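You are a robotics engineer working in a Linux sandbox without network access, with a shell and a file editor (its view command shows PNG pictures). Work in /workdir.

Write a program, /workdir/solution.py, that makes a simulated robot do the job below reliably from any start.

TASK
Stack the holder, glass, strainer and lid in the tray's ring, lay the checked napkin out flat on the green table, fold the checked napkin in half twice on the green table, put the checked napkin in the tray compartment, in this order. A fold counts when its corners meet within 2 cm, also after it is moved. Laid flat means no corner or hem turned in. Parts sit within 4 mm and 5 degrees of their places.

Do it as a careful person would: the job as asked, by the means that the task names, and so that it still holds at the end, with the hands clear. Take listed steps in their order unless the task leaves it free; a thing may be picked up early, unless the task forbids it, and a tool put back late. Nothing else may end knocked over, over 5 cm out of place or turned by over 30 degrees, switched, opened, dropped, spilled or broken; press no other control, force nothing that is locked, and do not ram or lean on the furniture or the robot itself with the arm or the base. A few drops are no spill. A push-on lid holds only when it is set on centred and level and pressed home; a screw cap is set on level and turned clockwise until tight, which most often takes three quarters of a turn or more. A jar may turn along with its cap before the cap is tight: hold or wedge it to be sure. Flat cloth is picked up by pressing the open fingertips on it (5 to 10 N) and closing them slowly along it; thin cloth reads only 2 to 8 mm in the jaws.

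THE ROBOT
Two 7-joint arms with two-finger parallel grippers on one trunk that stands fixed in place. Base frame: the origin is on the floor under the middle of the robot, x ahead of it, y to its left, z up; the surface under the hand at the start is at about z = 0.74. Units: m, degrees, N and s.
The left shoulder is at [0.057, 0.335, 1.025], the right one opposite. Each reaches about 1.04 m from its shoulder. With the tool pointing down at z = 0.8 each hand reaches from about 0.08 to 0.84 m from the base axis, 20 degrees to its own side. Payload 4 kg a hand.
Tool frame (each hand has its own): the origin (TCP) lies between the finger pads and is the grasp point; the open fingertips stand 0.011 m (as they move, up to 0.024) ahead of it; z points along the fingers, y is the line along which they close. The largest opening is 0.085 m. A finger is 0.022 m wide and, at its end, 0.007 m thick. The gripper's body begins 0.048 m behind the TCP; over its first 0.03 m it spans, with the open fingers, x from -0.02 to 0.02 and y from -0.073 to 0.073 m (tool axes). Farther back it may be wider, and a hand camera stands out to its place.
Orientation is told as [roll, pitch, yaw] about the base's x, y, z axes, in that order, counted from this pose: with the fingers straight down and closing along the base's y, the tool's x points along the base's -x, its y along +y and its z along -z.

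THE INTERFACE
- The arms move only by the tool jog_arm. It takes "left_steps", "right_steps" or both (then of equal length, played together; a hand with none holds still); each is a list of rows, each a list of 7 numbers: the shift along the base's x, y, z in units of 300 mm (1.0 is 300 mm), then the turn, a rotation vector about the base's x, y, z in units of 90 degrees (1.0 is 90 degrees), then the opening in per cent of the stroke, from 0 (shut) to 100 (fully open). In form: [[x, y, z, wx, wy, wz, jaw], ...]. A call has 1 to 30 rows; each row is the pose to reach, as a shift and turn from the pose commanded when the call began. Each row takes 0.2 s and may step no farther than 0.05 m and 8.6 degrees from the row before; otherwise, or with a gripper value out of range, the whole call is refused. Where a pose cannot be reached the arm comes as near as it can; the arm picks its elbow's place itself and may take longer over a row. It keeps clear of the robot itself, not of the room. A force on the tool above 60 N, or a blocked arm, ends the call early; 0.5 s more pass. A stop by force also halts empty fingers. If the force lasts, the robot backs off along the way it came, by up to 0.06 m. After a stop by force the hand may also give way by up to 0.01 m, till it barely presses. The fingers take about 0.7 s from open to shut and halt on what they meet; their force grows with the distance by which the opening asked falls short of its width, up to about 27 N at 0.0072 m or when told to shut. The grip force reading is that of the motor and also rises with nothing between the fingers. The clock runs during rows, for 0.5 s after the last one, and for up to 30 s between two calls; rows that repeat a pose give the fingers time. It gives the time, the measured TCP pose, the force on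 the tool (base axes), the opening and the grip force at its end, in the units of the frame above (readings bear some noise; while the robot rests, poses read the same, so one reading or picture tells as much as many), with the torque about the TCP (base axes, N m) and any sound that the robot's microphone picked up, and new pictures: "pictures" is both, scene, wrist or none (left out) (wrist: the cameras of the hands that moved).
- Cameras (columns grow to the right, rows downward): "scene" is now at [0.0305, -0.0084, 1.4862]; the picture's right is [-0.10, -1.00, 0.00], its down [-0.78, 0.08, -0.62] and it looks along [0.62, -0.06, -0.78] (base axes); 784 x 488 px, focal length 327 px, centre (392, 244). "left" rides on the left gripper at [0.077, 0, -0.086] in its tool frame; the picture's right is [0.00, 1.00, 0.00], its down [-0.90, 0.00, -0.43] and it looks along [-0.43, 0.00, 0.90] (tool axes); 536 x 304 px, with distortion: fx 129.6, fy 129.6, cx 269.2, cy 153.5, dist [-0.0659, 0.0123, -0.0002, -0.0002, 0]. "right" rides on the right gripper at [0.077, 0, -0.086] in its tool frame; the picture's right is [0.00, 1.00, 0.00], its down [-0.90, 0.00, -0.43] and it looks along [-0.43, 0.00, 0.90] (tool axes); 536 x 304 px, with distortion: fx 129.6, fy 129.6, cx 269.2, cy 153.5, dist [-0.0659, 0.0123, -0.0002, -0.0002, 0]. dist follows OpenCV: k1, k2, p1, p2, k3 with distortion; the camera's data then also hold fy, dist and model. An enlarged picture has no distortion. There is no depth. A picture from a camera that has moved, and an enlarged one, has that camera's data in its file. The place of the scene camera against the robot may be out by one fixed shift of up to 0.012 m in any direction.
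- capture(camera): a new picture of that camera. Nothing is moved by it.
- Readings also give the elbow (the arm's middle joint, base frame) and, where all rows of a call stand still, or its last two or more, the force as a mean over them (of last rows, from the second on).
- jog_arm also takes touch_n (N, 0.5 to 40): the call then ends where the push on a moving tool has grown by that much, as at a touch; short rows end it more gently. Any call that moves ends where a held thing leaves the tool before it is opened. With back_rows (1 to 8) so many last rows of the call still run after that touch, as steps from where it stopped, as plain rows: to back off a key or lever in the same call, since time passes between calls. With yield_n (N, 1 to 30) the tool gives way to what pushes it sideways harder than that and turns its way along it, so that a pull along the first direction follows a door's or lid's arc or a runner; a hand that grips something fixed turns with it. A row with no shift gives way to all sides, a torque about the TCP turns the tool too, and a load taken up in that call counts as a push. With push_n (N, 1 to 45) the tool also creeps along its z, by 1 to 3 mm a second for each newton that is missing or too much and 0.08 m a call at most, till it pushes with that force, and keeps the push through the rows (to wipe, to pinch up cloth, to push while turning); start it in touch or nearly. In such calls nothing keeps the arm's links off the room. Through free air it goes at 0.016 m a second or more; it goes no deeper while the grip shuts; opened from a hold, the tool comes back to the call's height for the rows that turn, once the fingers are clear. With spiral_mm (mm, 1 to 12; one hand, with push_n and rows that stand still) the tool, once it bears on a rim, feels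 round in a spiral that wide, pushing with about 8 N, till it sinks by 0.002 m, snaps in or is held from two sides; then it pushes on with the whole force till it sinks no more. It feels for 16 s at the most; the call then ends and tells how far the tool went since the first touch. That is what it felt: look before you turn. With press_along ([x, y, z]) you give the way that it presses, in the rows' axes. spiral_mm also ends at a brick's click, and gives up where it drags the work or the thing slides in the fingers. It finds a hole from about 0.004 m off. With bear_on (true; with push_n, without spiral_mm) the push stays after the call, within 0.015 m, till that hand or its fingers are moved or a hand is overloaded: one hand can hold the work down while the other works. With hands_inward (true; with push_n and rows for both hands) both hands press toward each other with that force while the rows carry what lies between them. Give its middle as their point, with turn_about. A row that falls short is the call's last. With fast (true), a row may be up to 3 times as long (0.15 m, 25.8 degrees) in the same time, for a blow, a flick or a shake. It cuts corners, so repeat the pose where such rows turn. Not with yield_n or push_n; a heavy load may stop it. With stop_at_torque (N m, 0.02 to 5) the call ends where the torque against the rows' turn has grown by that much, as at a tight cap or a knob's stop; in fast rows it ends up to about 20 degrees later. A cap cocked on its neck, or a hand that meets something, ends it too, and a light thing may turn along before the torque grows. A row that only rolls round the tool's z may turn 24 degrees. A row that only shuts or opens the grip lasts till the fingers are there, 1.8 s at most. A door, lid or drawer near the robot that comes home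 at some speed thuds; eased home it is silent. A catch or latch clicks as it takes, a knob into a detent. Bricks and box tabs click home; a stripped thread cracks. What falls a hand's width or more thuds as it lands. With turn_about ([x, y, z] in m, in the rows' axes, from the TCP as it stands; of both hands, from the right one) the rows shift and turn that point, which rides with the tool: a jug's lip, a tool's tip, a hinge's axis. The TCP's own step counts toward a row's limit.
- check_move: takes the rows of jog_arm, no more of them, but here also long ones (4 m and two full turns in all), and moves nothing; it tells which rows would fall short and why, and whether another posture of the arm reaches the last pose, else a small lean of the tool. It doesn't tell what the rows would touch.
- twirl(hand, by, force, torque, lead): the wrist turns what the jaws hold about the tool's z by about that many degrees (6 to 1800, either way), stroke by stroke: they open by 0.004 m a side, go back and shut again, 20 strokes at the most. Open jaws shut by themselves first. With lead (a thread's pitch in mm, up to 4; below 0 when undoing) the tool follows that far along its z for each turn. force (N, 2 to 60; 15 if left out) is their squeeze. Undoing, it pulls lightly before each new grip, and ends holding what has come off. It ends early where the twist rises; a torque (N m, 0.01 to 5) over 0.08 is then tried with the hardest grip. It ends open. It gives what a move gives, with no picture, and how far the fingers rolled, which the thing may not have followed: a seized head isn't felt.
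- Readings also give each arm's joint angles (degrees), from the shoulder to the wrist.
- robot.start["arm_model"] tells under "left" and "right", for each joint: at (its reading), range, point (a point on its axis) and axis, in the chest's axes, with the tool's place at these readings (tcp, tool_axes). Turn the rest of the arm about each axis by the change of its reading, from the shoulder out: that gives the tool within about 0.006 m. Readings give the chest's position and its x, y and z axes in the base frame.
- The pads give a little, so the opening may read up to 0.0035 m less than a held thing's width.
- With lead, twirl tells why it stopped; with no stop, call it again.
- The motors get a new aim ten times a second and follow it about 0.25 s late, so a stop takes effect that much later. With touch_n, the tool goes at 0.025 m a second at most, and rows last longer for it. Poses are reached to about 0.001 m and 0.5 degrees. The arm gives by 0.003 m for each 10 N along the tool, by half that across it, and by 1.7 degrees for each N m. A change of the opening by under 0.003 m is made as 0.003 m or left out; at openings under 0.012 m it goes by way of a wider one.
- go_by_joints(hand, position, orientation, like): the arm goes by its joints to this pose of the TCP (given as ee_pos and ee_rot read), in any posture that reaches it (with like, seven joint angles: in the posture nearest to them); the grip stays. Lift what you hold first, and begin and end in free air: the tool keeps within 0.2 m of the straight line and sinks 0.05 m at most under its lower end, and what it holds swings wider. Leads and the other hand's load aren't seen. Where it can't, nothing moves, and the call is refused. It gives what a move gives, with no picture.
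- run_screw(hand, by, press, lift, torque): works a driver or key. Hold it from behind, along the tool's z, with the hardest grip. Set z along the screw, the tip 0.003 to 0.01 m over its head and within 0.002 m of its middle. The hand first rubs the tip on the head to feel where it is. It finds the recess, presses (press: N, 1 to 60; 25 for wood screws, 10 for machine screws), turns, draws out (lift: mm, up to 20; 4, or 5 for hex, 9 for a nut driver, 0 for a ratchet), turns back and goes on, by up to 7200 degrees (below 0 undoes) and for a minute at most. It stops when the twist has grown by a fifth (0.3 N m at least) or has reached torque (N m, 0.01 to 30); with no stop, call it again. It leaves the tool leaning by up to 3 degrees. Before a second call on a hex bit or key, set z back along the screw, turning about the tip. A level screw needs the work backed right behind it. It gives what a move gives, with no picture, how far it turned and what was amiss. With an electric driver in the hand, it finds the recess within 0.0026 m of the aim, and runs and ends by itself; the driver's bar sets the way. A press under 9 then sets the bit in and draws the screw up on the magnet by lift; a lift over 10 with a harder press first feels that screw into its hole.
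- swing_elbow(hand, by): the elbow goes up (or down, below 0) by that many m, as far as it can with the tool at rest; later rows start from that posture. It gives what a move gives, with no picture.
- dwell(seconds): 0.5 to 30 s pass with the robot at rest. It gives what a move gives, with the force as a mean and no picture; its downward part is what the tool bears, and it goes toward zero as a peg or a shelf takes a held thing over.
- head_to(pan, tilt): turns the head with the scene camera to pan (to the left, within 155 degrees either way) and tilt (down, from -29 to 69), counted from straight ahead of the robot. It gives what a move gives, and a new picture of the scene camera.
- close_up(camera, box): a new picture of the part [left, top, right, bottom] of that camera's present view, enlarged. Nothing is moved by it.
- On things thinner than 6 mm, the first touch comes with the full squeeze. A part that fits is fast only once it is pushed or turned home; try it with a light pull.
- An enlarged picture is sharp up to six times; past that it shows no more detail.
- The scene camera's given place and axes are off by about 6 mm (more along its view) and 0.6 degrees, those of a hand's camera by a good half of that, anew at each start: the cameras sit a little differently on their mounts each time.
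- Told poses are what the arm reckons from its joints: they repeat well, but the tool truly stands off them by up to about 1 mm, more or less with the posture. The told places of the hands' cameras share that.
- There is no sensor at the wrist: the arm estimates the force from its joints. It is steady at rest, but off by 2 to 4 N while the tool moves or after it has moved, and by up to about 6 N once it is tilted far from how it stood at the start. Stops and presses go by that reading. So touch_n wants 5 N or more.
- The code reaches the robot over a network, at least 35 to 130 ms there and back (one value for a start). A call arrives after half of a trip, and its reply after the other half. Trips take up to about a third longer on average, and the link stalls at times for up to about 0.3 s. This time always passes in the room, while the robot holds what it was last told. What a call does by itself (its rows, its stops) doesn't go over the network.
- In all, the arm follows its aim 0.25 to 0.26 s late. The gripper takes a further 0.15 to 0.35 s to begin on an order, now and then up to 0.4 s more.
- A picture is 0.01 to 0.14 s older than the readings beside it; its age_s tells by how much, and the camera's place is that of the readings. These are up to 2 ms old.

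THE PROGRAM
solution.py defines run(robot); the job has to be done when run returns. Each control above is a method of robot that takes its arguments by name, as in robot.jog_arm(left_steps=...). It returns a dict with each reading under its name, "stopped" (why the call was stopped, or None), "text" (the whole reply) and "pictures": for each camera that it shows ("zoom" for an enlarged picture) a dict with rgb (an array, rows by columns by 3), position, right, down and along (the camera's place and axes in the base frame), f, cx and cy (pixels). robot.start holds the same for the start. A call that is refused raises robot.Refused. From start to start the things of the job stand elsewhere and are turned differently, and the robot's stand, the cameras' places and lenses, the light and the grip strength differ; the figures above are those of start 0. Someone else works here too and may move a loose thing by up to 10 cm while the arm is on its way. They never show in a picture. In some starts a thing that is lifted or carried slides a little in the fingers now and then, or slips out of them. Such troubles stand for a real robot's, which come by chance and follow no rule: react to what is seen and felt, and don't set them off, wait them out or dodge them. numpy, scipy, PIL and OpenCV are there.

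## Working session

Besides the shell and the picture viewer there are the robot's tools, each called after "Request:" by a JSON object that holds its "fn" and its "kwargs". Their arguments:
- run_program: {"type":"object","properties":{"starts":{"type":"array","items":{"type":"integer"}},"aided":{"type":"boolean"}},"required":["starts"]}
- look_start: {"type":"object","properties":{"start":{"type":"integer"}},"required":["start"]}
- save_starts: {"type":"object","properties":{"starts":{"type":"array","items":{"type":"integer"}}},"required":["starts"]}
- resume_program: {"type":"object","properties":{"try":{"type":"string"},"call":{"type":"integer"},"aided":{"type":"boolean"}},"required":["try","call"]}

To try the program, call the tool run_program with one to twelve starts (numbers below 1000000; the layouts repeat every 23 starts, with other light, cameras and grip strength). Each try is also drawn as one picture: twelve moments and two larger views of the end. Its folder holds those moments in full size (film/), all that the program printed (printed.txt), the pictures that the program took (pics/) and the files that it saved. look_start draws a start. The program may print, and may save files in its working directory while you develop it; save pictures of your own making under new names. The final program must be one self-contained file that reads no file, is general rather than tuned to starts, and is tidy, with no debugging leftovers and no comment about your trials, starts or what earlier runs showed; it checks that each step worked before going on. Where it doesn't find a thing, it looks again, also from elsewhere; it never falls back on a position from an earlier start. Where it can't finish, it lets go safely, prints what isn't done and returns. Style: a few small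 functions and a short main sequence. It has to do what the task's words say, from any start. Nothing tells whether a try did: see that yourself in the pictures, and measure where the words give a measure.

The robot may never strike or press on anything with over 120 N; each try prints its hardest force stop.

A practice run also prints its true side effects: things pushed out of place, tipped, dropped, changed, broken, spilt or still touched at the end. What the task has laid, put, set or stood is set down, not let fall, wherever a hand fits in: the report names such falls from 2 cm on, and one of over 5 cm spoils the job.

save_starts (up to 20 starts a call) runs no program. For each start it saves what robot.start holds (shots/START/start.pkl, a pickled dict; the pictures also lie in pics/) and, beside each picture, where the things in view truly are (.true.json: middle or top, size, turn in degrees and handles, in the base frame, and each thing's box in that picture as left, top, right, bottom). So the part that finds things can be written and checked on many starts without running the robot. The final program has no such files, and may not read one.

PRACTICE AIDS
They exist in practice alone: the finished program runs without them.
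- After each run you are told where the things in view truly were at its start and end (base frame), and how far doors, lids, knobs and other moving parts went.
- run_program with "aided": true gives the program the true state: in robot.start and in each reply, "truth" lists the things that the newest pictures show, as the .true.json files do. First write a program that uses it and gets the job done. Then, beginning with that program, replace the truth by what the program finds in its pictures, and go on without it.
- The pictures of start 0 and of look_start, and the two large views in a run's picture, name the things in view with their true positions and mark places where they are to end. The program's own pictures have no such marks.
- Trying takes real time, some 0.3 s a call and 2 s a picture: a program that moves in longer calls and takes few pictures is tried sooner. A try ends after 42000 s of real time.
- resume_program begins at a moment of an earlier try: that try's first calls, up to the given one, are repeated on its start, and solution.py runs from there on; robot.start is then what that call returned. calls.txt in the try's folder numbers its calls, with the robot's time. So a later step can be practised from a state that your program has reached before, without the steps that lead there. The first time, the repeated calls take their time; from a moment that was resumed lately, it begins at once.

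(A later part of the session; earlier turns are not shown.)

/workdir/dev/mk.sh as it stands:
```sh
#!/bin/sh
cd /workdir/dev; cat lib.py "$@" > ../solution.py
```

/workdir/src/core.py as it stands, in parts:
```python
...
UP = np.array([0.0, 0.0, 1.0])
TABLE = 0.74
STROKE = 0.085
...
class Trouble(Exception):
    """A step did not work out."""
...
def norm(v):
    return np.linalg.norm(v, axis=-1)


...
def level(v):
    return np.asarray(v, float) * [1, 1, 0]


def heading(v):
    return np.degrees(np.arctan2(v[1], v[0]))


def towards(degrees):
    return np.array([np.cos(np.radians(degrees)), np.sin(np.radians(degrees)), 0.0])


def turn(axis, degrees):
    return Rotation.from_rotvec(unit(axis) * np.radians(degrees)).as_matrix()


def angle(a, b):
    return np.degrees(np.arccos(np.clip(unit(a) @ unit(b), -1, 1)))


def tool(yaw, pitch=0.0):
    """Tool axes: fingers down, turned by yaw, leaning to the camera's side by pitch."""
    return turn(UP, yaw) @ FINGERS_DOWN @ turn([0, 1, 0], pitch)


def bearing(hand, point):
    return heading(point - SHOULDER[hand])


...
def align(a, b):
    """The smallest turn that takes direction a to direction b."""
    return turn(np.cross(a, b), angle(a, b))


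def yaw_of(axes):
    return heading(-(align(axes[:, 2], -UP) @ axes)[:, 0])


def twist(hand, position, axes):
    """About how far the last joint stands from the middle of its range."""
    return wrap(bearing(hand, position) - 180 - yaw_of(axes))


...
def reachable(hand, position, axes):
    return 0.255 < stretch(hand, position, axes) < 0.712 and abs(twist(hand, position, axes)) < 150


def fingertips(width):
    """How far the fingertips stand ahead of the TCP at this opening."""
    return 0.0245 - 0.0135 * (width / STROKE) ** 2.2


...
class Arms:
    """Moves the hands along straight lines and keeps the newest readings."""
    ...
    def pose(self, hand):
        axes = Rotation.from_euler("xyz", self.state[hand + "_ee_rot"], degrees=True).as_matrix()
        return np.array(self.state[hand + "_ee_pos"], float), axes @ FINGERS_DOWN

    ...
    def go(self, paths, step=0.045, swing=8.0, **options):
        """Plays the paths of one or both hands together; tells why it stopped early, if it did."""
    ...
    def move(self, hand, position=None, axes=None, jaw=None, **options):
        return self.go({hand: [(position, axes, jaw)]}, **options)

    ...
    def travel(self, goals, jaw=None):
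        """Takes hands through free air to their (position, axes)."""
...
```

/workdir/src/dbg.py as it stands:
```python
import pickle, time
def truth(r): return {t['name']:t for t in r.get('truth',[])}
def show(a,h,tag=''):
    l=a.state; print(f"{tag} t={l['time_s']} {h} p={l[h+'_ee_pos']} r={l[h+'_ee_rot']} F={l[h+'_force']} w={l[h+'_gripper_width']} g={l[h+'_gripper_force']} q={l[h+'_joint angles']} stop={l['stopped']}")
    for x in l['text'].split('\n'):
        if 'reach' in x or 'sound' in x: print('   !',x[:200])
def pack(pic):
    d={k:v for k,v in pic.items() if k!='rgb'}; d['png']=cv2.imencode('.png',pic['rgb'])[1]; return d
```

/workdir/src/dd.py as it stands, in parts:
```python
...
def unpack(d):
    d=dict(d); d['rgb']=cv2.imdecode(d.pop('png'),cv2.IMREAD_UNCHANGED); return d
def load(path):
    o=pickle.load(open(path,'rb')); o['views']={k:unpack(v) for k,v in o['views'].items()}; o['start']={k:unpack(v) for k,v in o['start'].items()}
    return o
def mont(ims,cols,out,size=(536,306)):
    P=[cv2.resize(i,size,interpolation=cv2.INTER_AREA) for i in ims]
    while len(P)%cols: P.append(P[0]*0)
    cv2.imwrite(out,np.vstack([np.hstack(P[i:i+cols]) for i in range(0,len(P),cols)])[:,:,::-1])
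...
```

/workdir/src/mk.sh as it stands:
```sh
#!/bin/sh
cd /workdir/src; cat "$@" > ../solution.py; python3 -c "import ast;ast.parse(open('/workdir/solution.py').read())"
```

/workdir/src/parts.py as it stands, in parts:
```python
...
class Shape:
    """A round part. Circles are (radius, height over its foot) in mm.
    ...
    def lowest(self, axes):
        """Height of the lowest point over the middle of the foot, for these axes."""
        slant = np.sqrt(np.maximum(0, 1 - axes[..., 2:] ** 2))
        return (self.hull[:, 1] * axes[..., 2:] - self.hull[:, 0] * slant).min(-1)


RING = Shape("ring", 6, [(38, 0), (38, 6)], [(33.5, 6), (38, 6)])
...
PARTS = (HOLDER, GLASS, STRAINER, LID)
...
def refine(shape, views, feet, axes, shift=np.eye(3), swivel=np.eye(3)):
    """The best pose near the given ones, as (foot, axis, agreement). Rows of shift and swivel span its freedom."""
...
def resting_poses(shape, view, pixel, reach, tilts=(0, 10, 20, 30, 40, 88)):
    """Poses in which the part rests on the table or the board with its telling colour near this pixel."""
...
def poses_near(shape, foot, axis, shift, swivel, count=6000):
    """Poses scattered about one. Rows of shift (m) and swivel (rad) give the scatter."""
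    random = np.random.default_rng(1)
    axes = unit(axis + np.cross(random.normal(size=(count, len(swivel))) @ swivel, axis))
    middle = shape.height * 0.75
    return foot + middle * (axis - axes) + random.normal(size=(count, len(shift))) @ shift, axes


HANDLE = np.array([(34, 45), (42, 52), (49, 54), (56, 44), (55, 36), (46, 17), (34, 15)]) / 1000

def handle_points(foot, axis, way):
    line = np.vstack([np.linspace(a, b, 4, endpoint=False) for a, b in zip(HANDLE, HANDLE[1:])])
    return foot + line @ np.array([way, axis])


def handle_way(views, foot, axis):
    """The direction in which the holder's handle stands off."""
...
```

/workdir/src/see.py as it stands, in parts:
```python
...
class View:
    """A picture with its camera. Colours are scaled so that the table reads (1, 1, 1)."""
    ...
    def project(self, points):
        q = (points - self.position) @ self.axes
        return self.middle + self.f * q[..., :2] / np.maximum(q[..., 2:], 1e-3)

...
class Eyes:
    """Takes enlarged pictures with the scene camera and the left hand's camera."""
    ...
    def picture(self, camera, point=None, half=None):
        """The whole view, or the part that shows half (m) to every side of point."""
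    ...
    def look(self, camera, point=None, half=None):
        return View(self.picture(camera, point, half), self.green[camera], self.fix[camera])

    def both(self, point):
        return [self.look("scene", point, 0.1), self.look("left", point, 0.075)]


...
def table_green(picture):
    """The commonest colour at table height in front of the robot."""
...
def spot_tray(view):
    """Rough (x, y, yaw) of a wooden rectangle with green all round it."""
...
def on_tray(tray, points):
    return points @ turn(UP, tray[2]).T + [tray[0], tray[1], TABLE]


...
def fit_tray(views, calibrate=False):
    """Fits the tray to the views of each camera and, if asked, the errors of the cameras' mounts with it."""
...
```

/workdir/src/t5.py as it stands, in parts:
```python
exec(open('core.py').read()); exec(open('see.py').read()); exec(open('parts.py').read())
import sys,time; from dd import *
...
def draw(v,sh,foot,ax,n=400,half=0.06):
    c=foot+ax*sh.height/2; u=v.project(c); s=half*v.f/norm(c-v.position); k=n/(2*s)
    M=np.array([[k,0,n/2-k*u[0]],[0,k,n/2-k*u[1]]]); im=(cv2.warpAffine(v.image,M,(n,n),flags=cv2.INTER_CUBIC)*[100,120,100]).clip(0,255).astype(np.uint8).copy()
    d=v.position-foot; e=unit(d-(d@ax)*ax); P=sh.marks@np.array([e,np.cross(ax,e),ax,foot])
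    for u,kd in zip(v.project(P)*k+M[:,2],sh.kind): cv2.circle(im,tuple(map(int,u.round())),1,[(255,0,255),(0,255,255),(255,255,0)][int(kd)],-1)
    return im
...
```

View /tmp/a.png

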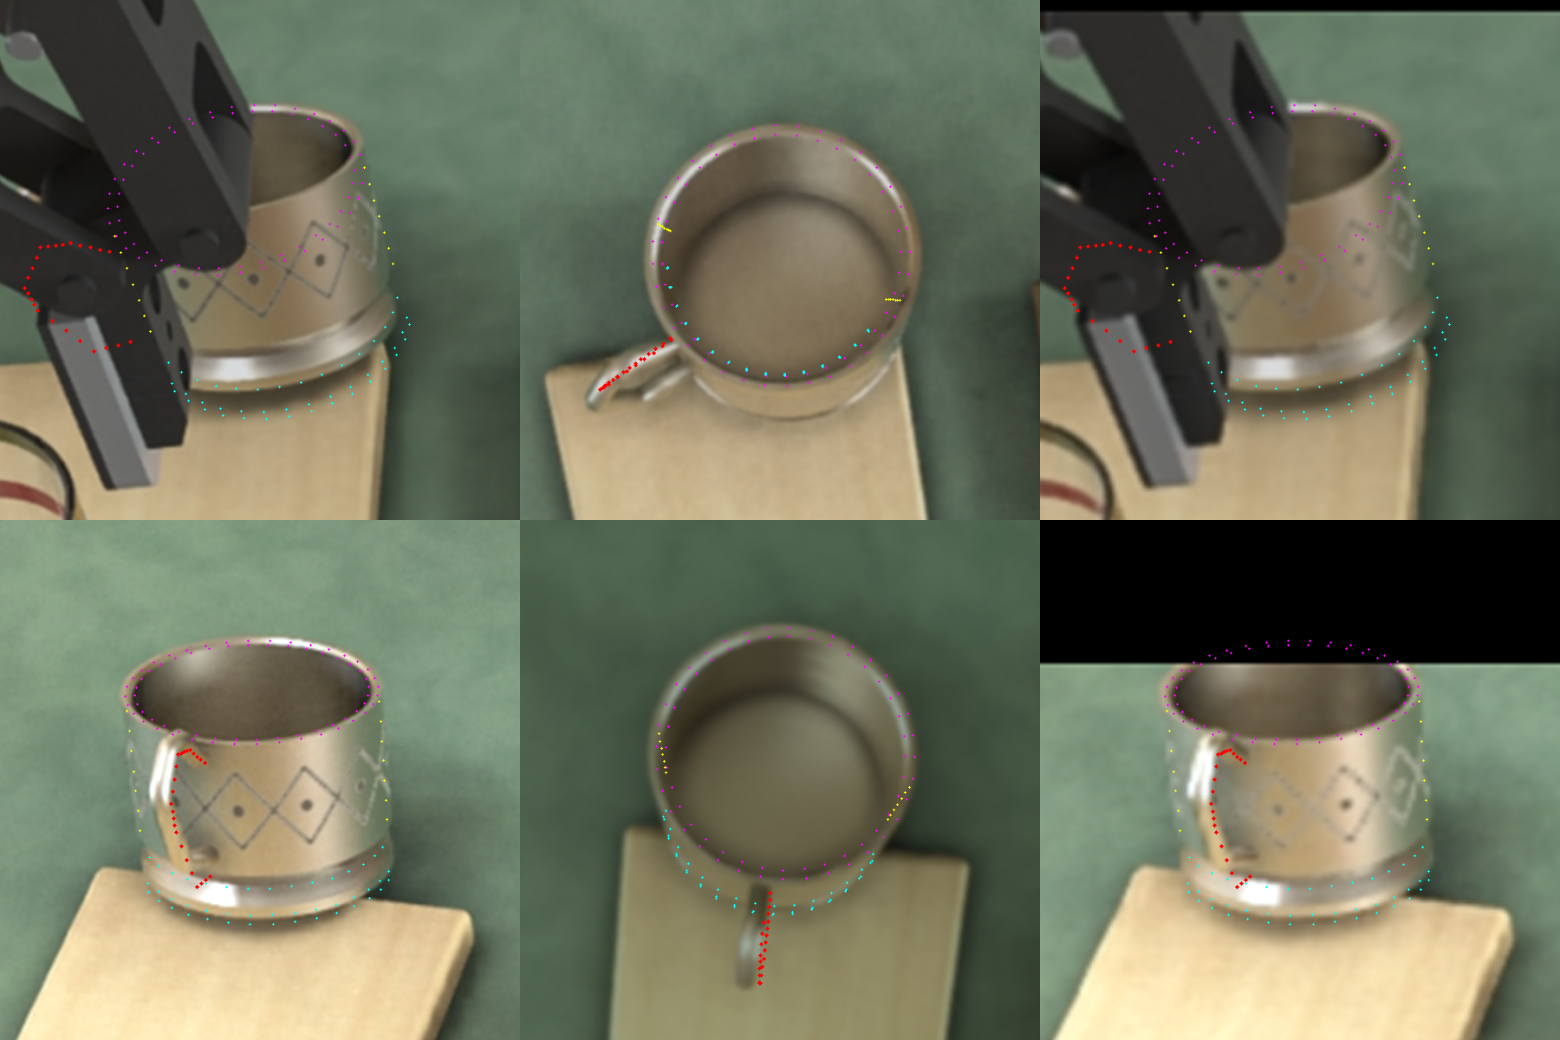

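```bash
cd /workdir/src; python3 - <<'EOF'
s=open('parts.py').read()
a=s.index('RING = '); b=s.index('PARTS = ')
s=s[:a]+'''RING = Shape("ring", 6, [(38, 0), (38, 6)], [(33.5, 6), (38, 6)], seat=0.0)
HOLDER = Shape("holder", 48, [(32.5, 0), (31.5, 48)], [(31.3, 47.5), (29, 47.5)], [(32.3, 0.5), (32.3, 3), (31.3, 10)],
               [(31.3, 13), (31.3, 44)], width=0.063, grip=0.035, depth=0.013, seat=0.0, cue=0.045)
GLASS = Shape("glass", 85, [(25, 0), (30.5, 85)], [(30.4, 84.5), (30.2, 78), (29.3, 63.5), (29, 58.5)],
              wall=[(26, 10), (30, 76)], width=0.061, grip=0.080, depth=0.014, seat=0.005, cue=0.07)
STRAINER = Shape("strainer", 62, [(19, 0), (32.5, 51), (29.5, 62)], [(29.5, 62), (25.3, 62)], [(32.5, 51)],
                 width=0.065, grip=0.051, depth=0.005, seat=0.040, cue=0.035)
LID = Shape("lid", 29, [(23, 0), (29, 8), (8, 29)], [(29.3, 8), (8, 27)], [(8, 15)],
            width=0.016, grip=0.024, depth=0.006, seat=0.096, cue=0.012)
'''+s[b:]
s=s.replace("HANDLE = np.array([(34, 45), (42, 52), (49, 54), (56, 44), (55, 36), (46, 17), (34, 15)]) / 1000","HANDLE = np.array([(34, 46), (42, 53), (49, 55), (56, 46), (55, 38), (46, 20), (34, 19)]) / 1000")
s+='''

class Sighting:
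    """A part where it was seen."""

    def __init__(self, shape, foot, axis, score=1.0, handle=None):
        self.shape, self.foot, self.axis, self.score, self.handle = shape, foot, axis, score, handle
        self.top = foot + axis * shape.height
        self.middle = foot + axis * shape.height / 2

    def handle_gap(self, points):
        if self.handle is None:
            return 1.0
        return norm(points[:, None] - handle_points(self.foot, self.axis, self.handle)[::2]).min() - 0.003

    def gap(self, points):
        """Distance from the nearest of these points to the part."""
        along = (points - self.middle) @ self.axis
        aside = norm(points - self.middle - along[:, None] * self.axis) - self.shape.radius
        return min(np.maximum(np.abs(along) - self.shape.height / 2, aside).min(), self.handle_gap(points))


def sight(shape, views, feet, axes, *freedom):
    foot, axis, score = refine(shape, views, feet, axes, *freedom)
    return Sighting(shape, foot, axis, score, handle_way(views, foot, axis) if shape is HOLDER else None)


def sight_again(seen, views, shift=0.004, swivel=0.2):
    return sight(seen.shape, views, *poses_near(seen.shape, seen.foot, seen.axis, shift * np.eye(3), swivel * np.eye(3)))
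'''
open('parts.py','w').write(s)
EOF
cat > stack.py <<'EOF'


# ---------------------------------------------------------------- stacking

FLOOR = TABLE + 0.006
CRUISE = 0.90


def hand_points(position, axes, width):
    """Points on the outside of the gripper and its camera."""
    tip, half = fingertips(width), width / 2
    slices = [(0.011, half + 0.007, tip), (0.011, half + 0.012, tip - 0.018), (0.012, half + 0.024, tip - 0.036),
              (0.02, half + 0.031, -0.048), (0.02, 0.073, -0.078), (0.04, 0.06, -0.11), (0.045, 0.045, -0.16)]
    points = [(i * x, j * y, z) for x, y, z in slices for i in (-1, 0, 1) for j in (-1, 1)]
    points += [(i * 0.011, j * half, tip) for i in (-1, 1) for j in (-1, 1)]
    points += [(i * 0.02, j, -0.048) for i in (-1, 0, 1) for j in (-0.02, 0, 0.02)]
    points += [(i * x, j, z) for i in (-1, 1) for x, z in ((0.06, -0.07), (0.095, -0.085)) for j in (-0.022, 0.022)]
    return position + np.array(points) @ axes.T


def clearance(position, axes, width, things):
    points = hand_points(position, axes, width)
    return min([thing.gap(points) for thing in things] + [points[:, 2].min() - TABLE + 0.005])


def opening(shape):
    return min(STROKE, shape.width + 0.024)


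def grip_at(part, axes):
    """Where the TCP has to be to hold the part."""
    return part.foot + part.axis * part.shape.grip - axes[:, 2] * (fingertips(part.shape.width) - part.shape.depth)


def carried(part, foot, spin):
    """The turn that stands the part upright and then spins it, and the part standing on foot after that."""
    rotation = turn(UP, spin) @ align(part.axis, UP)
    return rotation, Sighting(part.shape, foot, UP, handle=None if part.handle is None else rotation @ part.handle)


def plan_placing(part, axes, seat, things, tray):
    """The least awkward spin with which the hand can stand the part on seat, and its cost."""
    best = np.inf, None
    for spin in np.arange(0, 360, 10) + bearing("left", seat) - 180 - yaw_of(align(part.axis, UP) @ axes):
        rotation, placed = carried(part, seat, spin)
        position, there = grip_at(placed, rotation @ axes), rotation @ axes
        cost = 0.3 * abs(twist("left", position, there))
        if placed.handle is not None:
            cost += 200 * max(0, abs(placed.handle @ towards(tray[2])) - 0.8)
        if cost < best[0] and reachable("left", position + 0.06 * UP, there):
            cost += 6000 * max(0, 0.008 - clearance(position, there, part.shape.width + 0.012, things))
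            best = min(best, (cost, spin), key=lambda option: option[0])
    return best


def plan_grip(part, seat, others, stack, tray, now):
    """Tool axes with which the part can be both taken and placed."""
    options = []
    for pitch in (15, 20, 25, 30, 40, 50, 55, -15, -30, -45, -55):
        for yaw in np.arange(0, 360, 10) + yaw_of(align(part.axis, UP) @ now):
            axes = align(UP, part.axis) @ tool(yaw, pitch)
            position, lean = grip_at(part, axes), angle(axes[:, 2], -UP)
            if lean < 50 and reachable("left", position, axes) and reachable("left", above(position, axes), axes):
                change = np.degrees(Rotation.from_matrix(axes @ now.T).magnitude())
                cost = abs(pitch) + 0.5 * max(0, lean - 20) + 0.05 * abs(twist("left", position, axes)) + 0.15 * change
                options.append((cost, position, axes))
    best = np.inf, None
    for cost, position, axes in sorted(options, key=lambda option: option[0]):
        if cost > best[0]:
            break
        path = [position - back * axes[:, 2] for back in (0, 0.025, 0.05)]
        room = min(clearance(p, axes, opening(part.shape), others) for p in path)
        room = min([room] + [part.handle_gap(hand_points(p, axes, part.shape.width)) + 0.004 for p in path])
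        cost += 6000 * max(0, 0.014 - room) + (np.inf if room < 0.002 else 0)
        if cost < best[0]:
            best = min(best, (cost + plan_placing(part, axes, seat, stack, tray)[0], axes), key=lambda option: option[0])
    if best[1] is None:
        raise Trouble(f"there is no way to take hold of the {part.shape.name}")
    return best[1]


def above(position, axes):
    """The point at cruising height from which the fingers come in along their own line."""
    return position - axes[:, 2] * max(0.05, (CRUISE - position[2]) / -axes[2, 2])


class Stacker:
    """Builds the stack with the left hand."""

    def __init__(self, arms, eyes, tray, ring):
        self.arms, self.eyes, self.tray = arms, eyes, tray
        self.stack = [ring]
        self.loose = {}

    def seat(self, shape):
        return level(self.stack[-1].top) + UP * (FLOOR + shape.seat)

    def rise(self):
        position, axes = self.arms.pose("left")
        height = max(CRUISE, self.stack[-1].top[2] + 0.05)
        if position[2] < height - 0.003:
            self.arms.move("left", position + axes[:, 2] * (height - position[2]) / axes[2, 2])

    def approach(self, shape):
        """Brings the open fingers right over the part, looking until it is where it was thought to be."""
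        part = self.find(shape)
        for _ in range(8):
            others = [p for s, p in self.loose.items() if s is not shape] + self.stack
            here, now = self.arms.pose("left")
            axes = plan_grip(part, self.seat(shape), others, self.stack, self.tray, now)
            position = grip_at(part, axes)
            ready = position - axes[:, 2] * (shape.height - shape.grip + shape.depth + 0.022)
            change = np.degrees(Rotation.from_matrix(axes @ now.T).magnitude())
            if norm(here - ready) < 0.008 and change < 6:
                return part, ready, position, axes
            if norm(np.cross(here - ready, axes[:, 2])) > 0.03 or change > 25:
                self.rise()
                ready = above(position, axes)
            self.arms.travel({"left": (ready, axes)}, jaw=100 * opening(shape) / STROKE)
            part = sight_again(part, self.eyes.both(part.middle))
            note('approach', part, self)
            if part.score < 0.25:
                self.rise()
                part = self.find(shape)
            self.loose[shape] = part
        raise Trouble(f"the {shape.name} does not stay where it is seen")

    def holds(self, shape):
        return abs(self.arms.width("left") - shape.width + 0.001) < 0.006

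    def pick(self, shape):
        """Takes the part; gives it as it was seen, or None after a miss."""
        part, ready, position, axes = self.approach(shape)
        self.arms.move("left", ready, axes)
        if not self.arms.move("left", position, axes, touch_n=8):
            self.arms.move("left", jaw=0)
            show(self.arms,'left','gripped')
            if self.holds(shape):
                return part
            self.arms.move("left", jaw=100 * opening(shape) / STROKE)
        show(self.arms,'left','missed')
        self.rise()
        return None

    def carry(self, part):
        """Takes the held part to just over the stack, upright and in line with it; gives it as seen there."""
        shape, (position, axes) = part.shape, self.arms.pose("left")
        seat = self.seat(shape)
        over = level(seat) + UP * (self.stack[-1].top[2] + 0.018)
        tops = [p.top[2] + 0.02 for s, p in self.loose.items() if s is not shape and near_line(p.middle, part.foot, over)]
        height = max([over[2], part.foot[2] + 0.035, *tops])
        spin = plan_placing(part, axes, seat, self.stack, self.tray)[1]
        if spin is None:
            raise Trouble(f"the hand cannot bring the {shape.name} to the stack")
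        rotation, placed = carried(part, over, spin)
        goal = position - part.foot
        lift = height - part.foot[2] - shape.lowest(part.axis)
        self.arms.move("left", position + UP * lift)
        goal = over + rotation @ goal
        self.arms.travel({"left": (goal + UP * (height - over[2]), rotation @ axes)})
        self.arms.move("left", goal, rotation @ axes)
        for _ in range(3):
            if not self.holds(shape):
                return None
            position, axes = self.arms.pose("left")
            shift = np.array([0.005 * axes[:, 0], 0.001 * axes[:, 1], 0.007 * axes[:, 2]])
            swivel = np.array([0.02 * axes[:, 0], 0.25 * axes[:, 1]])
            part = sight(shape, self.eyes.both(placed.middle), *poses_near(shape, over, UP, shift, swivel))
            note('in hand', part, self, over)
            if part.score < 0.2:
                return None
            rotation = align(part.axis, UP) if angle(part.axis, UP) > 1.5 else np.eye(3)
            pivot = part.foot + part.axis * shape.height * 0.75
            self.arms.move("left", over + UP * shape.height * 0.75 + rotation @ (position - pivot), rotation @ axes)
            if norm(part.foot - over) < 0.003 and angle(part.axis, UP) < 3:
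                return placed
        return placed

    def set_down(self, part):
        """Lowers the part onto its seat and lets go."""
        shape, (position, axes) = part.shape, self.arms.pose("left")
        home = position + UP * (FLOOR + shape.seat - part.foot[2])
        self.arms.move("left", position - 0.01 * UP)
        self.arms.move("left", home - 0.008 * UP, step=0.003, touch_n=6)
        show(self.arms,'left','touched'); print('   short of home',self.arms.pose('left')[0]-home)
        self.arms.move("left", jaw=100 * min(STROKE, shape.width + 0.016) / STROKE)
        position, axes = self.arms.pose("left")
        self.arms.move("left", position - axes[:, 2] * (shape.height - shape.grip + shape.depth + 0.03))

    def add(self, shape):
        for _ in range(3):
            part = self.pick(shape)
            part = part and self.carry(part)
            if part is None:
                continue
            self.set_down(part)
            seat = self.seat(shape)
            part = sight_again(Sighting(shape, seat, UP), self.eyes.both(seat + UP * shape.height / 2), 0.003, 0.08)
            note('placed', part, self, seat)
            self.stack.append(part); self.loose.pop(shape, None)
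            return
        raise Trouble(f"the {shape.name} is not on the stack")


def near_line(point, a, b, distance=0.11):
    point, a, b = level(point), level(a), level(b)
    t = np.clip((point - a) @ (b - a) / ((b - a) @ (b - a) + 1e-9), 0, 1)
    return norm(a + t * (b - a) - point) < distance


def survey(arms, eyes):
    """Measures the tray from several sides, which also tells how the cameras sit. Gives the tray and its ring."""
    tray = spot_tray(eyes.look("scene"))
    middle = on_tray(tray, np.zeros(3))
    scene, pictures = [eyes.look("scene", middle, 0.22)], []
    side = np.sign(arms.state["left_joint angles"][6])
    parked = {"right": (np.array([0.33, -0.52, 0.98]), tool(-170))}
    for yaw in (-180 - 90 * side, -180 + 90 * side):
        arms.travel({"left": (middle + 0.03 * towards(yaw) + 0.21 * UP, tool(yaw)), **parked})
        pictures.append(eyes.picture("left", middle, 0.2))
    eyes.green["left"] = table_green(pictures[0])
    fit = fit_tray({"scene": scene, "left": [View(p, eyes.green["left"]) for p in pictures]}, calibrate=True)
    tray, eyes.fix = fit
    ring = on_tray(tray, np.array([0.11, 0, 0.006]))
    axes = tool(bearing("left", ring) - 180, 15)
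    arms.travel({"left": (ring - 0.09 * axes[:, 2], axes)})
    views = eyes.both(ring)
    seen = sight(RING, views[1:], *poses_near(RING, ring, UP, 0.002 * np.eye(3)[:2], np.zeros((1, 3)), 500), np.eye(3)[:2], np.zeros((1, 3)))
    print('tray',tray,eyes.fix,'ring',ring,seen.foot,seen.score)
    eyes.picture('left')
    return tray, seen
EOF
cat >> dbg.py <<'EOF'
np.set_printoptions(precision=4,suppress=True,linewidth=170)
NAMES={'holder':'glass holder','glass':'tea glass','strainer':'tea strainer','lid':'strainer lid'}
LOG={'pics':[],'notes':[]}; TRUTH={}
def spy(robot):
    orig=robot.close_up
    class R:
        def __getattr__(s,k): return getattr(robot,k)
        def close_up(s,**kw):
            r=orig(**kw); d=pack(r['pictures']['zoom']); d.update(cam=kw['camera'],box=kw['box'],truth=truth(r)); LOG['pics'].append(d); TRUTH.update(truth(r)); return r
    TRUTH.update(truth(robot.start)); LOG['truth0']=dict(TRUTH); LOG['start']={k:pack(v) for k,v in robot.start['pictures'].items()}
    return R()
def note(tag,part,st,ref=None):
    t=TRUTH.get(NAMES[part.shape.name]); a=st.arms
    LOG['notes'].append(dict(tag=tag,name=part.shape.name,n=len(LOG['pics']),foot=part.foot,axis=part.axis,truth=t,pose=a.pose('left'),ref=ref)); LOG['fix']=st.eyes.fix; LOG['green']=st.eyes.green
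    print(f"{a.state['time_s']} {tag} {part.shape.name} mid {part.middle} tilt {angle(part.axis,UP):.1f} score {part.score:.2f}",'' if part.handle is None else 'handle %.0f'%heading(part.handle),'' if ref is None else f'off {(part.foot-ref)*1000}','| true',t and (t['centre'],t['tilt'],t['yaw']))
def dump(): pickle.dump(LOG,open('log.pkl','wb'))
EOF
cat > x2.py <<'EOF'
def find(self,shape):
    v=self.eyes.look('scene',on_tray(self.tray,np.array([0,0.2,0.03])),0.28)
    for sh in PARTS:
        if sh in [p.shape for p in self.stack]: continue
        c=np.array(TRUTH[NAMES[sh.name]]['centre'])
        self.loose[sh]=sight(sh,[v],*resting_poses(sh,v,v.project(c),0.03,(0,10,20,30,88) if sh is GLASS else (0,10,20,30)))
        note('found',self.loose[sh],self)
    return self.loose[shape]
Stacker.find=find
def run(robot):
    t0=time.time(); robot=spy(robot); arms=Arms(robot); eyes=Eyes(robot,arms)
    try:
        tray,ring=survey(arms,eyes)
        st=Stacker(arms,eyes,tray,ring)
        for sh in PARTS: st.add(sh)
        st.rise()
    except Trouble as e: print('TROUBLE',e)
    finally: dump(); print('real',time.time()-t0)
EOF
./mk.sh core.py see.py parts.py stack.py dbg.py x2.py
```

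```text
(no output)
```

Request:
{"fn": "run_program", "kwargs": {"starts": [26], "aided": true}}

```text
start 26: the program ran to its end; ended at 120 s after 116 calls; force stops 0; side effects: none; picture: runs/025_start26/film.png
truly, at the start (base frame, m): glass holder middle [0.725, 0.345, 0.781], turned -28.0 degrees; tea glass middle [0.616, 0.324, 0.795], turned -86.0 degrees; tea strainer middle [0.533, 0.319, 0.783], turned -86.0 degrees; strainer lid middle [0.447, 0.345, 0.766], turned 120.0 degrees; checked napkin middle [0.639, -0.208, 0.752], its own corners [[0.576, -0.089, 0.74], [0.441, -0.213, 0.741], [0.714, -0.323, 0.741], [0.837, -0.195, 0.741]], 56% lying open; green table top [0.715, 0.01, 0.74], turned -90.0 degrees; tray compartment top [0.528, 0.095, 0.746], turned -90.0 degrees; narrow board middle [0.588, 0.322, 0.746], turned -86.0 degrees; tea tray middle [0.58, 0.095, 0.75], turned -90.0 degrees
truly, at the end (base frame, m): glass holder middle [0.7, 0.088, 0.775], turned -39.0 degrees; tea glass middle [0.69, 0.096, 0.801], turned 12.0 degrees; tea strainer middle [0.688, 0.094, 0.824], turned -86.0 degrees; strainer lid middle [0.687, 0.094, 0.863], turned 119.0 degrees; checked napkin middle [0.639, -0.208, 0.752], its own corners [[0.576, -0.089, 0.74], [0.441, -0.213, 0.741], [0.714, -0.323, 0.741], [0.837, -0.195, 0.741]], 56% lying open; green table top [0.715, 0.01, 0.74], turned -90.0 degrees; tray compartment top [0.528, 0.095, 0.746], turned -90.0 degrees; tea tray middle [0.58, 0.095, 0.75], turned -90.0 degrees; narrow board middle [0.588, 0.322, 0.746], turned -86.0 degrees
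truly, parts that move: work kitchen light switch turns from 0 (shut) to 14 (open) degrees: 14 at the start, 14 to 14 on the way, 14 at the end; shoe brush drawer slides from 0 (shut) to 192 (open) mm: 0 at the start, 0 to 0 on the way, 0 at the end
], 0, 12.0)
74.6 found strainer mid [0.543  0.3296 0.7648] tilt 3.7 score 0.45   | true ([0.533, 0.319, 0.783], 0, -86.0)
74.6 found lid mid [0.4554 0.3537 0.7515] tilt 1.8 score 0.43   | true ([0.447, 0.345, 0.766], 0, 120.0)
78.5 approach strainer mid [0.5313 0.3175 0.7718] tilt 1.3 score 0.38   | true ([0.533, 0.319, 0.783], 0, -86.0)
80.0 approach strainer mid [0.5325 0.3178 0.7836] tilt 3.5 score 0.35   | true ([0.533, 0.319, 0.783], 0, -86.0)
81.3 approach strainer mid [0.5319 0.3182 0.7833] tilt 1.3 score 0.37   | true ([0.533, 0.319, 0.783], 0, -86.0)
gripped t=86.4 left p=[0.528, 0.3203, 0.8148] r=[0.9, 15.5, 159.2] F=[0.1, 0.1, 1.4] w=0.0644 g=38.7 q=[-16.9, 34.3, -18.5, 114.9, 10.7, 18.5, 13.8] stop=None
90.7 in hand strainer mid [0.6884 0.0974 0.8939] tilt 2.0 score 0.36  off [0.3629 2.8863 0.7195] | true ([0.69, 0.097, 0.893], 1, -87.0)
touched t=98.1 left p=[0.6852, 0.0976, 0.8561] r=[1.4, 15.8, 159.5] F=[0.0, 0.1, 2.6] w=0.0644 g=39.0 q=[11.2, 48.8, -16.4, 71.8, 15.2, 45.5, -9.0] stop=stopped in row 23 (left hand): the force on the tool changed by as much as was asked; the commanded pose now lies on the row's line, as far along as the tool got
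   short of home [0.0012 0.0008 0.0067]
100.4 placed strainer mid [0.6903 0.0942 0.8115] tilt 8.0 score 0.40  off [ 6.5887 -1.2058 -5.2446] | true ([0.69, 0.096, 0.824], 0, -87.0)
100.4 found lid mid [0.4562 0.3543 0.7502] tilt 1.9 score 0.43   | true ([0.447, 0.345, 0.766], 0, 120.0)
103.6 approach lid mid [0.446  0.3454 0.7641] tilt 0.9 score 0.44   | true ([0.447, 0.345, 0.766], 0, 120.0)
105.3 approach lid mid [0.4461 0.3456 0.7668] tilt 0.7 score 0.41   | true ([0.447, 0.345, 0.766], 0, 120.0)
gripped t=109.8 left p=[0.4418, 0.347, 0.7937] r=[-0.5, 14.6, 159.4] F=[-0.5, -0.5, 1.6] w=0.0155 g=39.0 q=[-18.9, 30.8, -14.5, 130.9, 10.1, 5.9, 18.0] stop=None
114.0 in hand lid mid [0.6858 0.0939 0.8742] tilt 1.2 score 0.38  off [-0.4869  0.064  -0.4755] | true ([0.687, 0.094, 0.875], 1, 119.0)
touched t=117.4 left p=[0.6819, 0.0959, 0.8899] r=[0.1, 15.7, 159.1] F=[-0.3, -0.9, 1.8] w=0.0155 g=38.6 q=[12.2, 46.2, -16.3, 70.1, 15.5, 49.9, -9.6] stop=stopped in row 5 (left hand): the force on the tool changed by as much as was asked; the commanded pose now lies on the row's line, as far along as the tool got
   short of home [ 0.0007 -0.0001  0.0061]
119.5 placed lid mid [0.6855 0.0942 0.8623] tilt 1.2 score 0.57  off [-0.6729  0.4168  5.8063] | true ([0.687, 0.094, 0.863], 0, 119.0)
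real 493.24056005477905
```

```bash
cd /workdir/runs/025_start26; cut -c1-230 printed.txt | head -24; awk '{printf "%s:%s:%s ", $1,$2,substr($4,1,3)}' calls.txt
```

```text
tray [ 0.579   0.095  -0.1709] {'scene': array([-0.0033,  0.0014,  0.0117,  0.0047, -0.0035,  0.004 ]), 'left': array([ 0.0004,  0.0005,  0.0043, -0.0037,  0.0018,  0.0002])} ring [0.689  0.0946 0.746 ] [0.6886 0.0958 0.746 ] 0.65
18.2 found holder mid [0.7181 0.3538 0.7698] tilt 3.2 score 0.31 handle -33  | true ([0.725, 0.345, 0.781], 0, -28.0)
18.2 found glass mid [0.639  0.3344 0.8001] tilt 45.2 score 0.41   | true ([0.616, 0.324, 0.795], 0, -86.0)
18.2 found strainer mid [0.5355 0.3214 0.7793] tilt 0.5 score 0.46   | true ([0.533, 0.319, 0.783], 0, -86.0)
18.2 found lid mid [0.4546 0.353  0.753 ] tilt 1.8 score 0.43   | true ([0.447, 0.345, 0.766], 0, 120.0)
22.7 approach holder mid [0.7122 0.3506 0.777 ] tilt 2.2 score 0.44 handle -30  | true ([0.725, 0.345, 0.781], 0, -28.0)
24.2 approach holder mid [0.7124 0.3503 0.7769] tilt 2.0 score 0.41 handle -30  | true ([0.725, 0.345, 0.781], 0, -28.0)
gripped t=29.9 left p=[0.7108, 0.3509, 0.792] r=[0.1, 17.0, 159.2] F=[-0.1, -1.0, 0.2] w=0.0641 g=38.0 q=[-14.0, 52.4, -15.8, 78.3, 8.4, 35.2, 20.4] stop=None
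34.0 in hand holder mid [0.6875 0.0954 0.7936] tilt 0.9 score 0.38 handle -39 off [-1.3756 -0.5996 -0.4342] | true ([0.699, 0.087, 0.797], 2, -39.0)
touched t=38.2 left p=[0.6885, 0.0965, 0.787] r=[0.3, 15.0, 149.4] F=[-0.6, 0.5, 1.6] w=0.0641 g=38.5 q=[11.7, 55.0, -14.1, 72.4, 12.9, 39.4, 3.2] stop=stopped in row 8 (left hand): the force on the tool changed by as much as was 
   short of home [0.0004 0.0002 0.0011]
40.5 placed holder mid [0.6881 0.096  0.7716] tilt 1.9 score 0.47 handle -39 off [-0.0905 -0.4944  1.646 ] | true ([0.7, 0.088, 0.775], 0, -39.0)
40.5 found glass mid [0.6405 0.3326 0.7941] tilt 40.9 score 0.45   | true ([0.616, 0.324, 0.795], 0, -86.0)
40.5 found strainer mid [0.5336 0.3201 0.7817] tilt 0.2 score 0.46   | true ([0.533, 0.319, 0.783], 0, -86.0)
40.5 found lid mid [0.4555 0.3537 0.7515] tilt 1.9 score 0.43   | true ([0.447, 0.345, 0.766], 0, 120.0)
47.0 approach glass mid [0.6337 0.3259 0.7997] tilt 38.8 score 0.37   | true ([0.616, 0.324, 0.795], 0, -86.0)
48.8 approach glass mid [0.6151 0.3239 0.7964] tilt 1.0 score 0.56   | true ([0.616, 0.324, 0.795], 0, -86.0)
52.1 approach glass mid [0.6159 0.3243 0.7951] tilt 0.9 score 0.71   | true ([0.616, 0.324, 0.795], 0, -86.0)
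53.5 approach glass mid [0.6159 0.3246 0.7952] tilt 1.6 score 0.69   | true ([0.616, 0.324, 0.795], 0, -86.0)
gripped t=59.0 left p=[0.6168, 0.3238, 0.8366] r=[0.8, 13.4, 59.1] F=[0.6, -0.5, 0.7] w=0.0612 g=39.0 q=[-24.8, 58.7, -44.7, 67.5, 26.5, 72.8, 106.1] stop=None
64.7 in hand glass mid [0.6885 0.0969 0.8589] tilt 1.2 score 0.46  off [1.6636 0.3558 2.8288] | true ([0.689, 0.097, 0.857], 1, 14.0)
66.0 in hand glass mid [0.6879 0.0968 0.8551] tilt 1.9 score 0.48  off [ 1.2505 -0.8239 -0.954 ] | true ([0.689, 0.097, 0.854], 1, 14.0)
touched t=72.5 left p=[0.6886, 0.0962, 0.8425] r=[-0.2, 12.7, 159.4] F=[-0.6, -0.5, 1.5] w=0.0612 g=38.8 q=[13.5, 51.6, -14.3, 67.1, 15.0, 50.2, -9.1] stop=stopped in row 19 (left hand): the force on the tool changed by as much as
   short of home [ 0.0011 -0.0003  0.0081]
1:0.1:clo 2:0.5:clo 3:5.9:jog 4:6.8:jog 5:6.9:clo 6:12.2:jog 7:13.4:jog 8:13.4:clo 9:18.2:jog 10:18.3:clo 11:18.4:clo 12:18.5:clo 13:18.6:clo 14:20.6:jog 15:22.7:jog 16:22.7:clo 17:22.8:clo 18:24.2:jog 19:24.3:clo 20:24.4:clo 21:25.6:jog 22:28.1:jog 23:29.9:jog 24:31.1:jog 25:32.8:jog 26:34.0:jog 27:34.0:clo 28:34.1:clo 29:35.4:jog 30:36.1:jog 31:38.2:jog 32:39.4:jog 33:40.5:jog 34:40.6:clo 35:40.7:clo 36:41.1:clo 37:43.0:jog 38:47.0:jog 39:47.1:clo 40:47.1:clo 41:48.8:jog 42:48.8:clo 43:48.9:clo 44:50.2:jog 45:52.1:jog 46:52.2:clo 47:52.3:clo 48:53.5:jog 49:53.5:clo 50:53.6:clo 51:54.8:jog 52:57.1:jog 53:59.0:jog 54:60.1:jog 55:63.9:jog 56:64.7:jog 57:64.7:clo 58:64.8:clo 59:66.0:jog 60:66.1:clo 61:66.2:clo 62:67.4:jog 63:68.1:jog 64:72.5:jog 65:73.7:jog 66:74.6:jog 67:74.7:clo 68:74.8:clo 69:75.3:clo 70:76.6:jog 71:78.5:jog 72:78.6:clo 73:78.7:clo 74:80.0:jog 75:80.1:clo 76:80.2:clo 77:81.3:jog 78:81.4:clo 79:81.5:clo 80:82.6:jog 81:84.7:jog 82:86.4:jog 83:87.7:jog 84:89.8:jog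 85:90.7:jog 86:90.8:clo 87:90.9:clo 88:92.1:jog 89:92.9:jog 90:98.1:jog 91:99.4:jog 92:100.4:jog 93:100.5:clo 94:100.5:clo 95:100.9:clo 96:103.6:jog 97:103.7:clo 98:103.8:clo 99:105.3:jog 100:105.3:clo 101:105.4:clo 102:106.6:jog 103:108.5:jog 104:109.8:jog 105:111.0:jog 106:113.2:jog 107:114.0:jog 108:114.0:clo 109:114.1:clo 110:115.1:jog 111:115.9:jog 112:117.4:jog 113:118.7:jog 114:119.5:jog 115:119.5:clo 116:119.6:clo 
```

View /workdir/runs/025_start26/film.png

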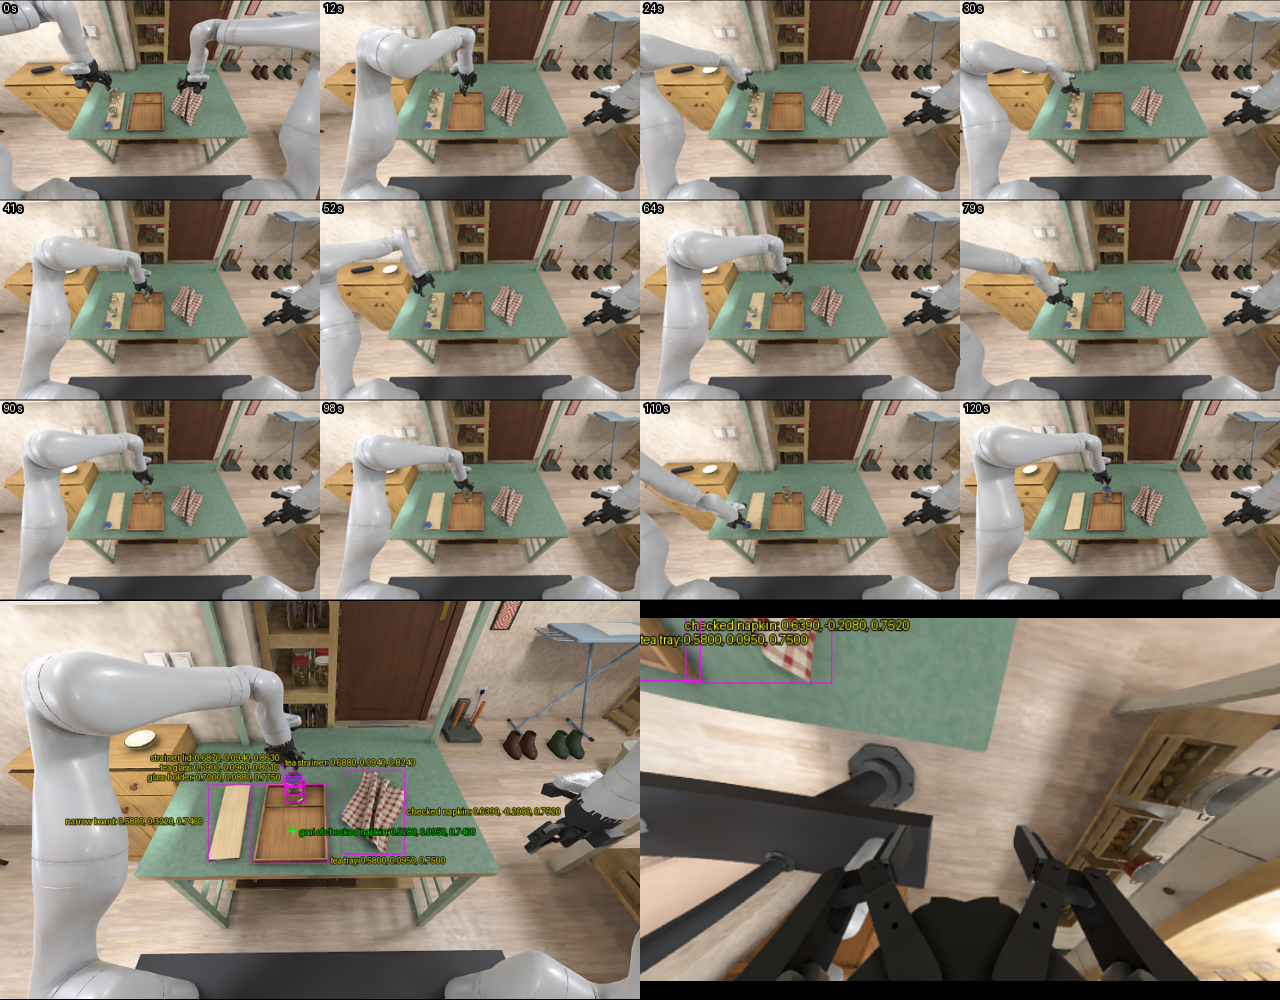

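```bash
cd /workdir/src; cat > lg.py <<'EOF'
exec(open('t5.py').read().split("if __name__")[0])
def loadlog(f):
    o=pickle.load(open(f,'rb')); o['views']=[View(unpack(p),o['green'][p['cam']],o['fix'][p['cam']]) for p in o['pics']]; return o
SH={s.name:s for s in PARTS}
EOF
cat > t7.py <<'EOF'
exec(open('lg.py').read())
o=loadlog(sys.argv[1]); ims=[]
for n in o['notes']:
    if n['tag'] in sys.argv[2].split(','):
        for k in ((1,) if n['tag']=='found' else (2,1)):
            ims.append(draw(o['views'][n['n']-k],SH[n['name']],n['foot'],n['axis'])); cv2.putText(ims[-1],n['tag'],(3,14),0,.5,(255,255,255))
mont(ims[:20],4,'/tmp/a.png',(400,400))
EOF
python3 t7.py ../runs/025_start26/log.pkl "in hand,placed"
```

```text
(no output)
```

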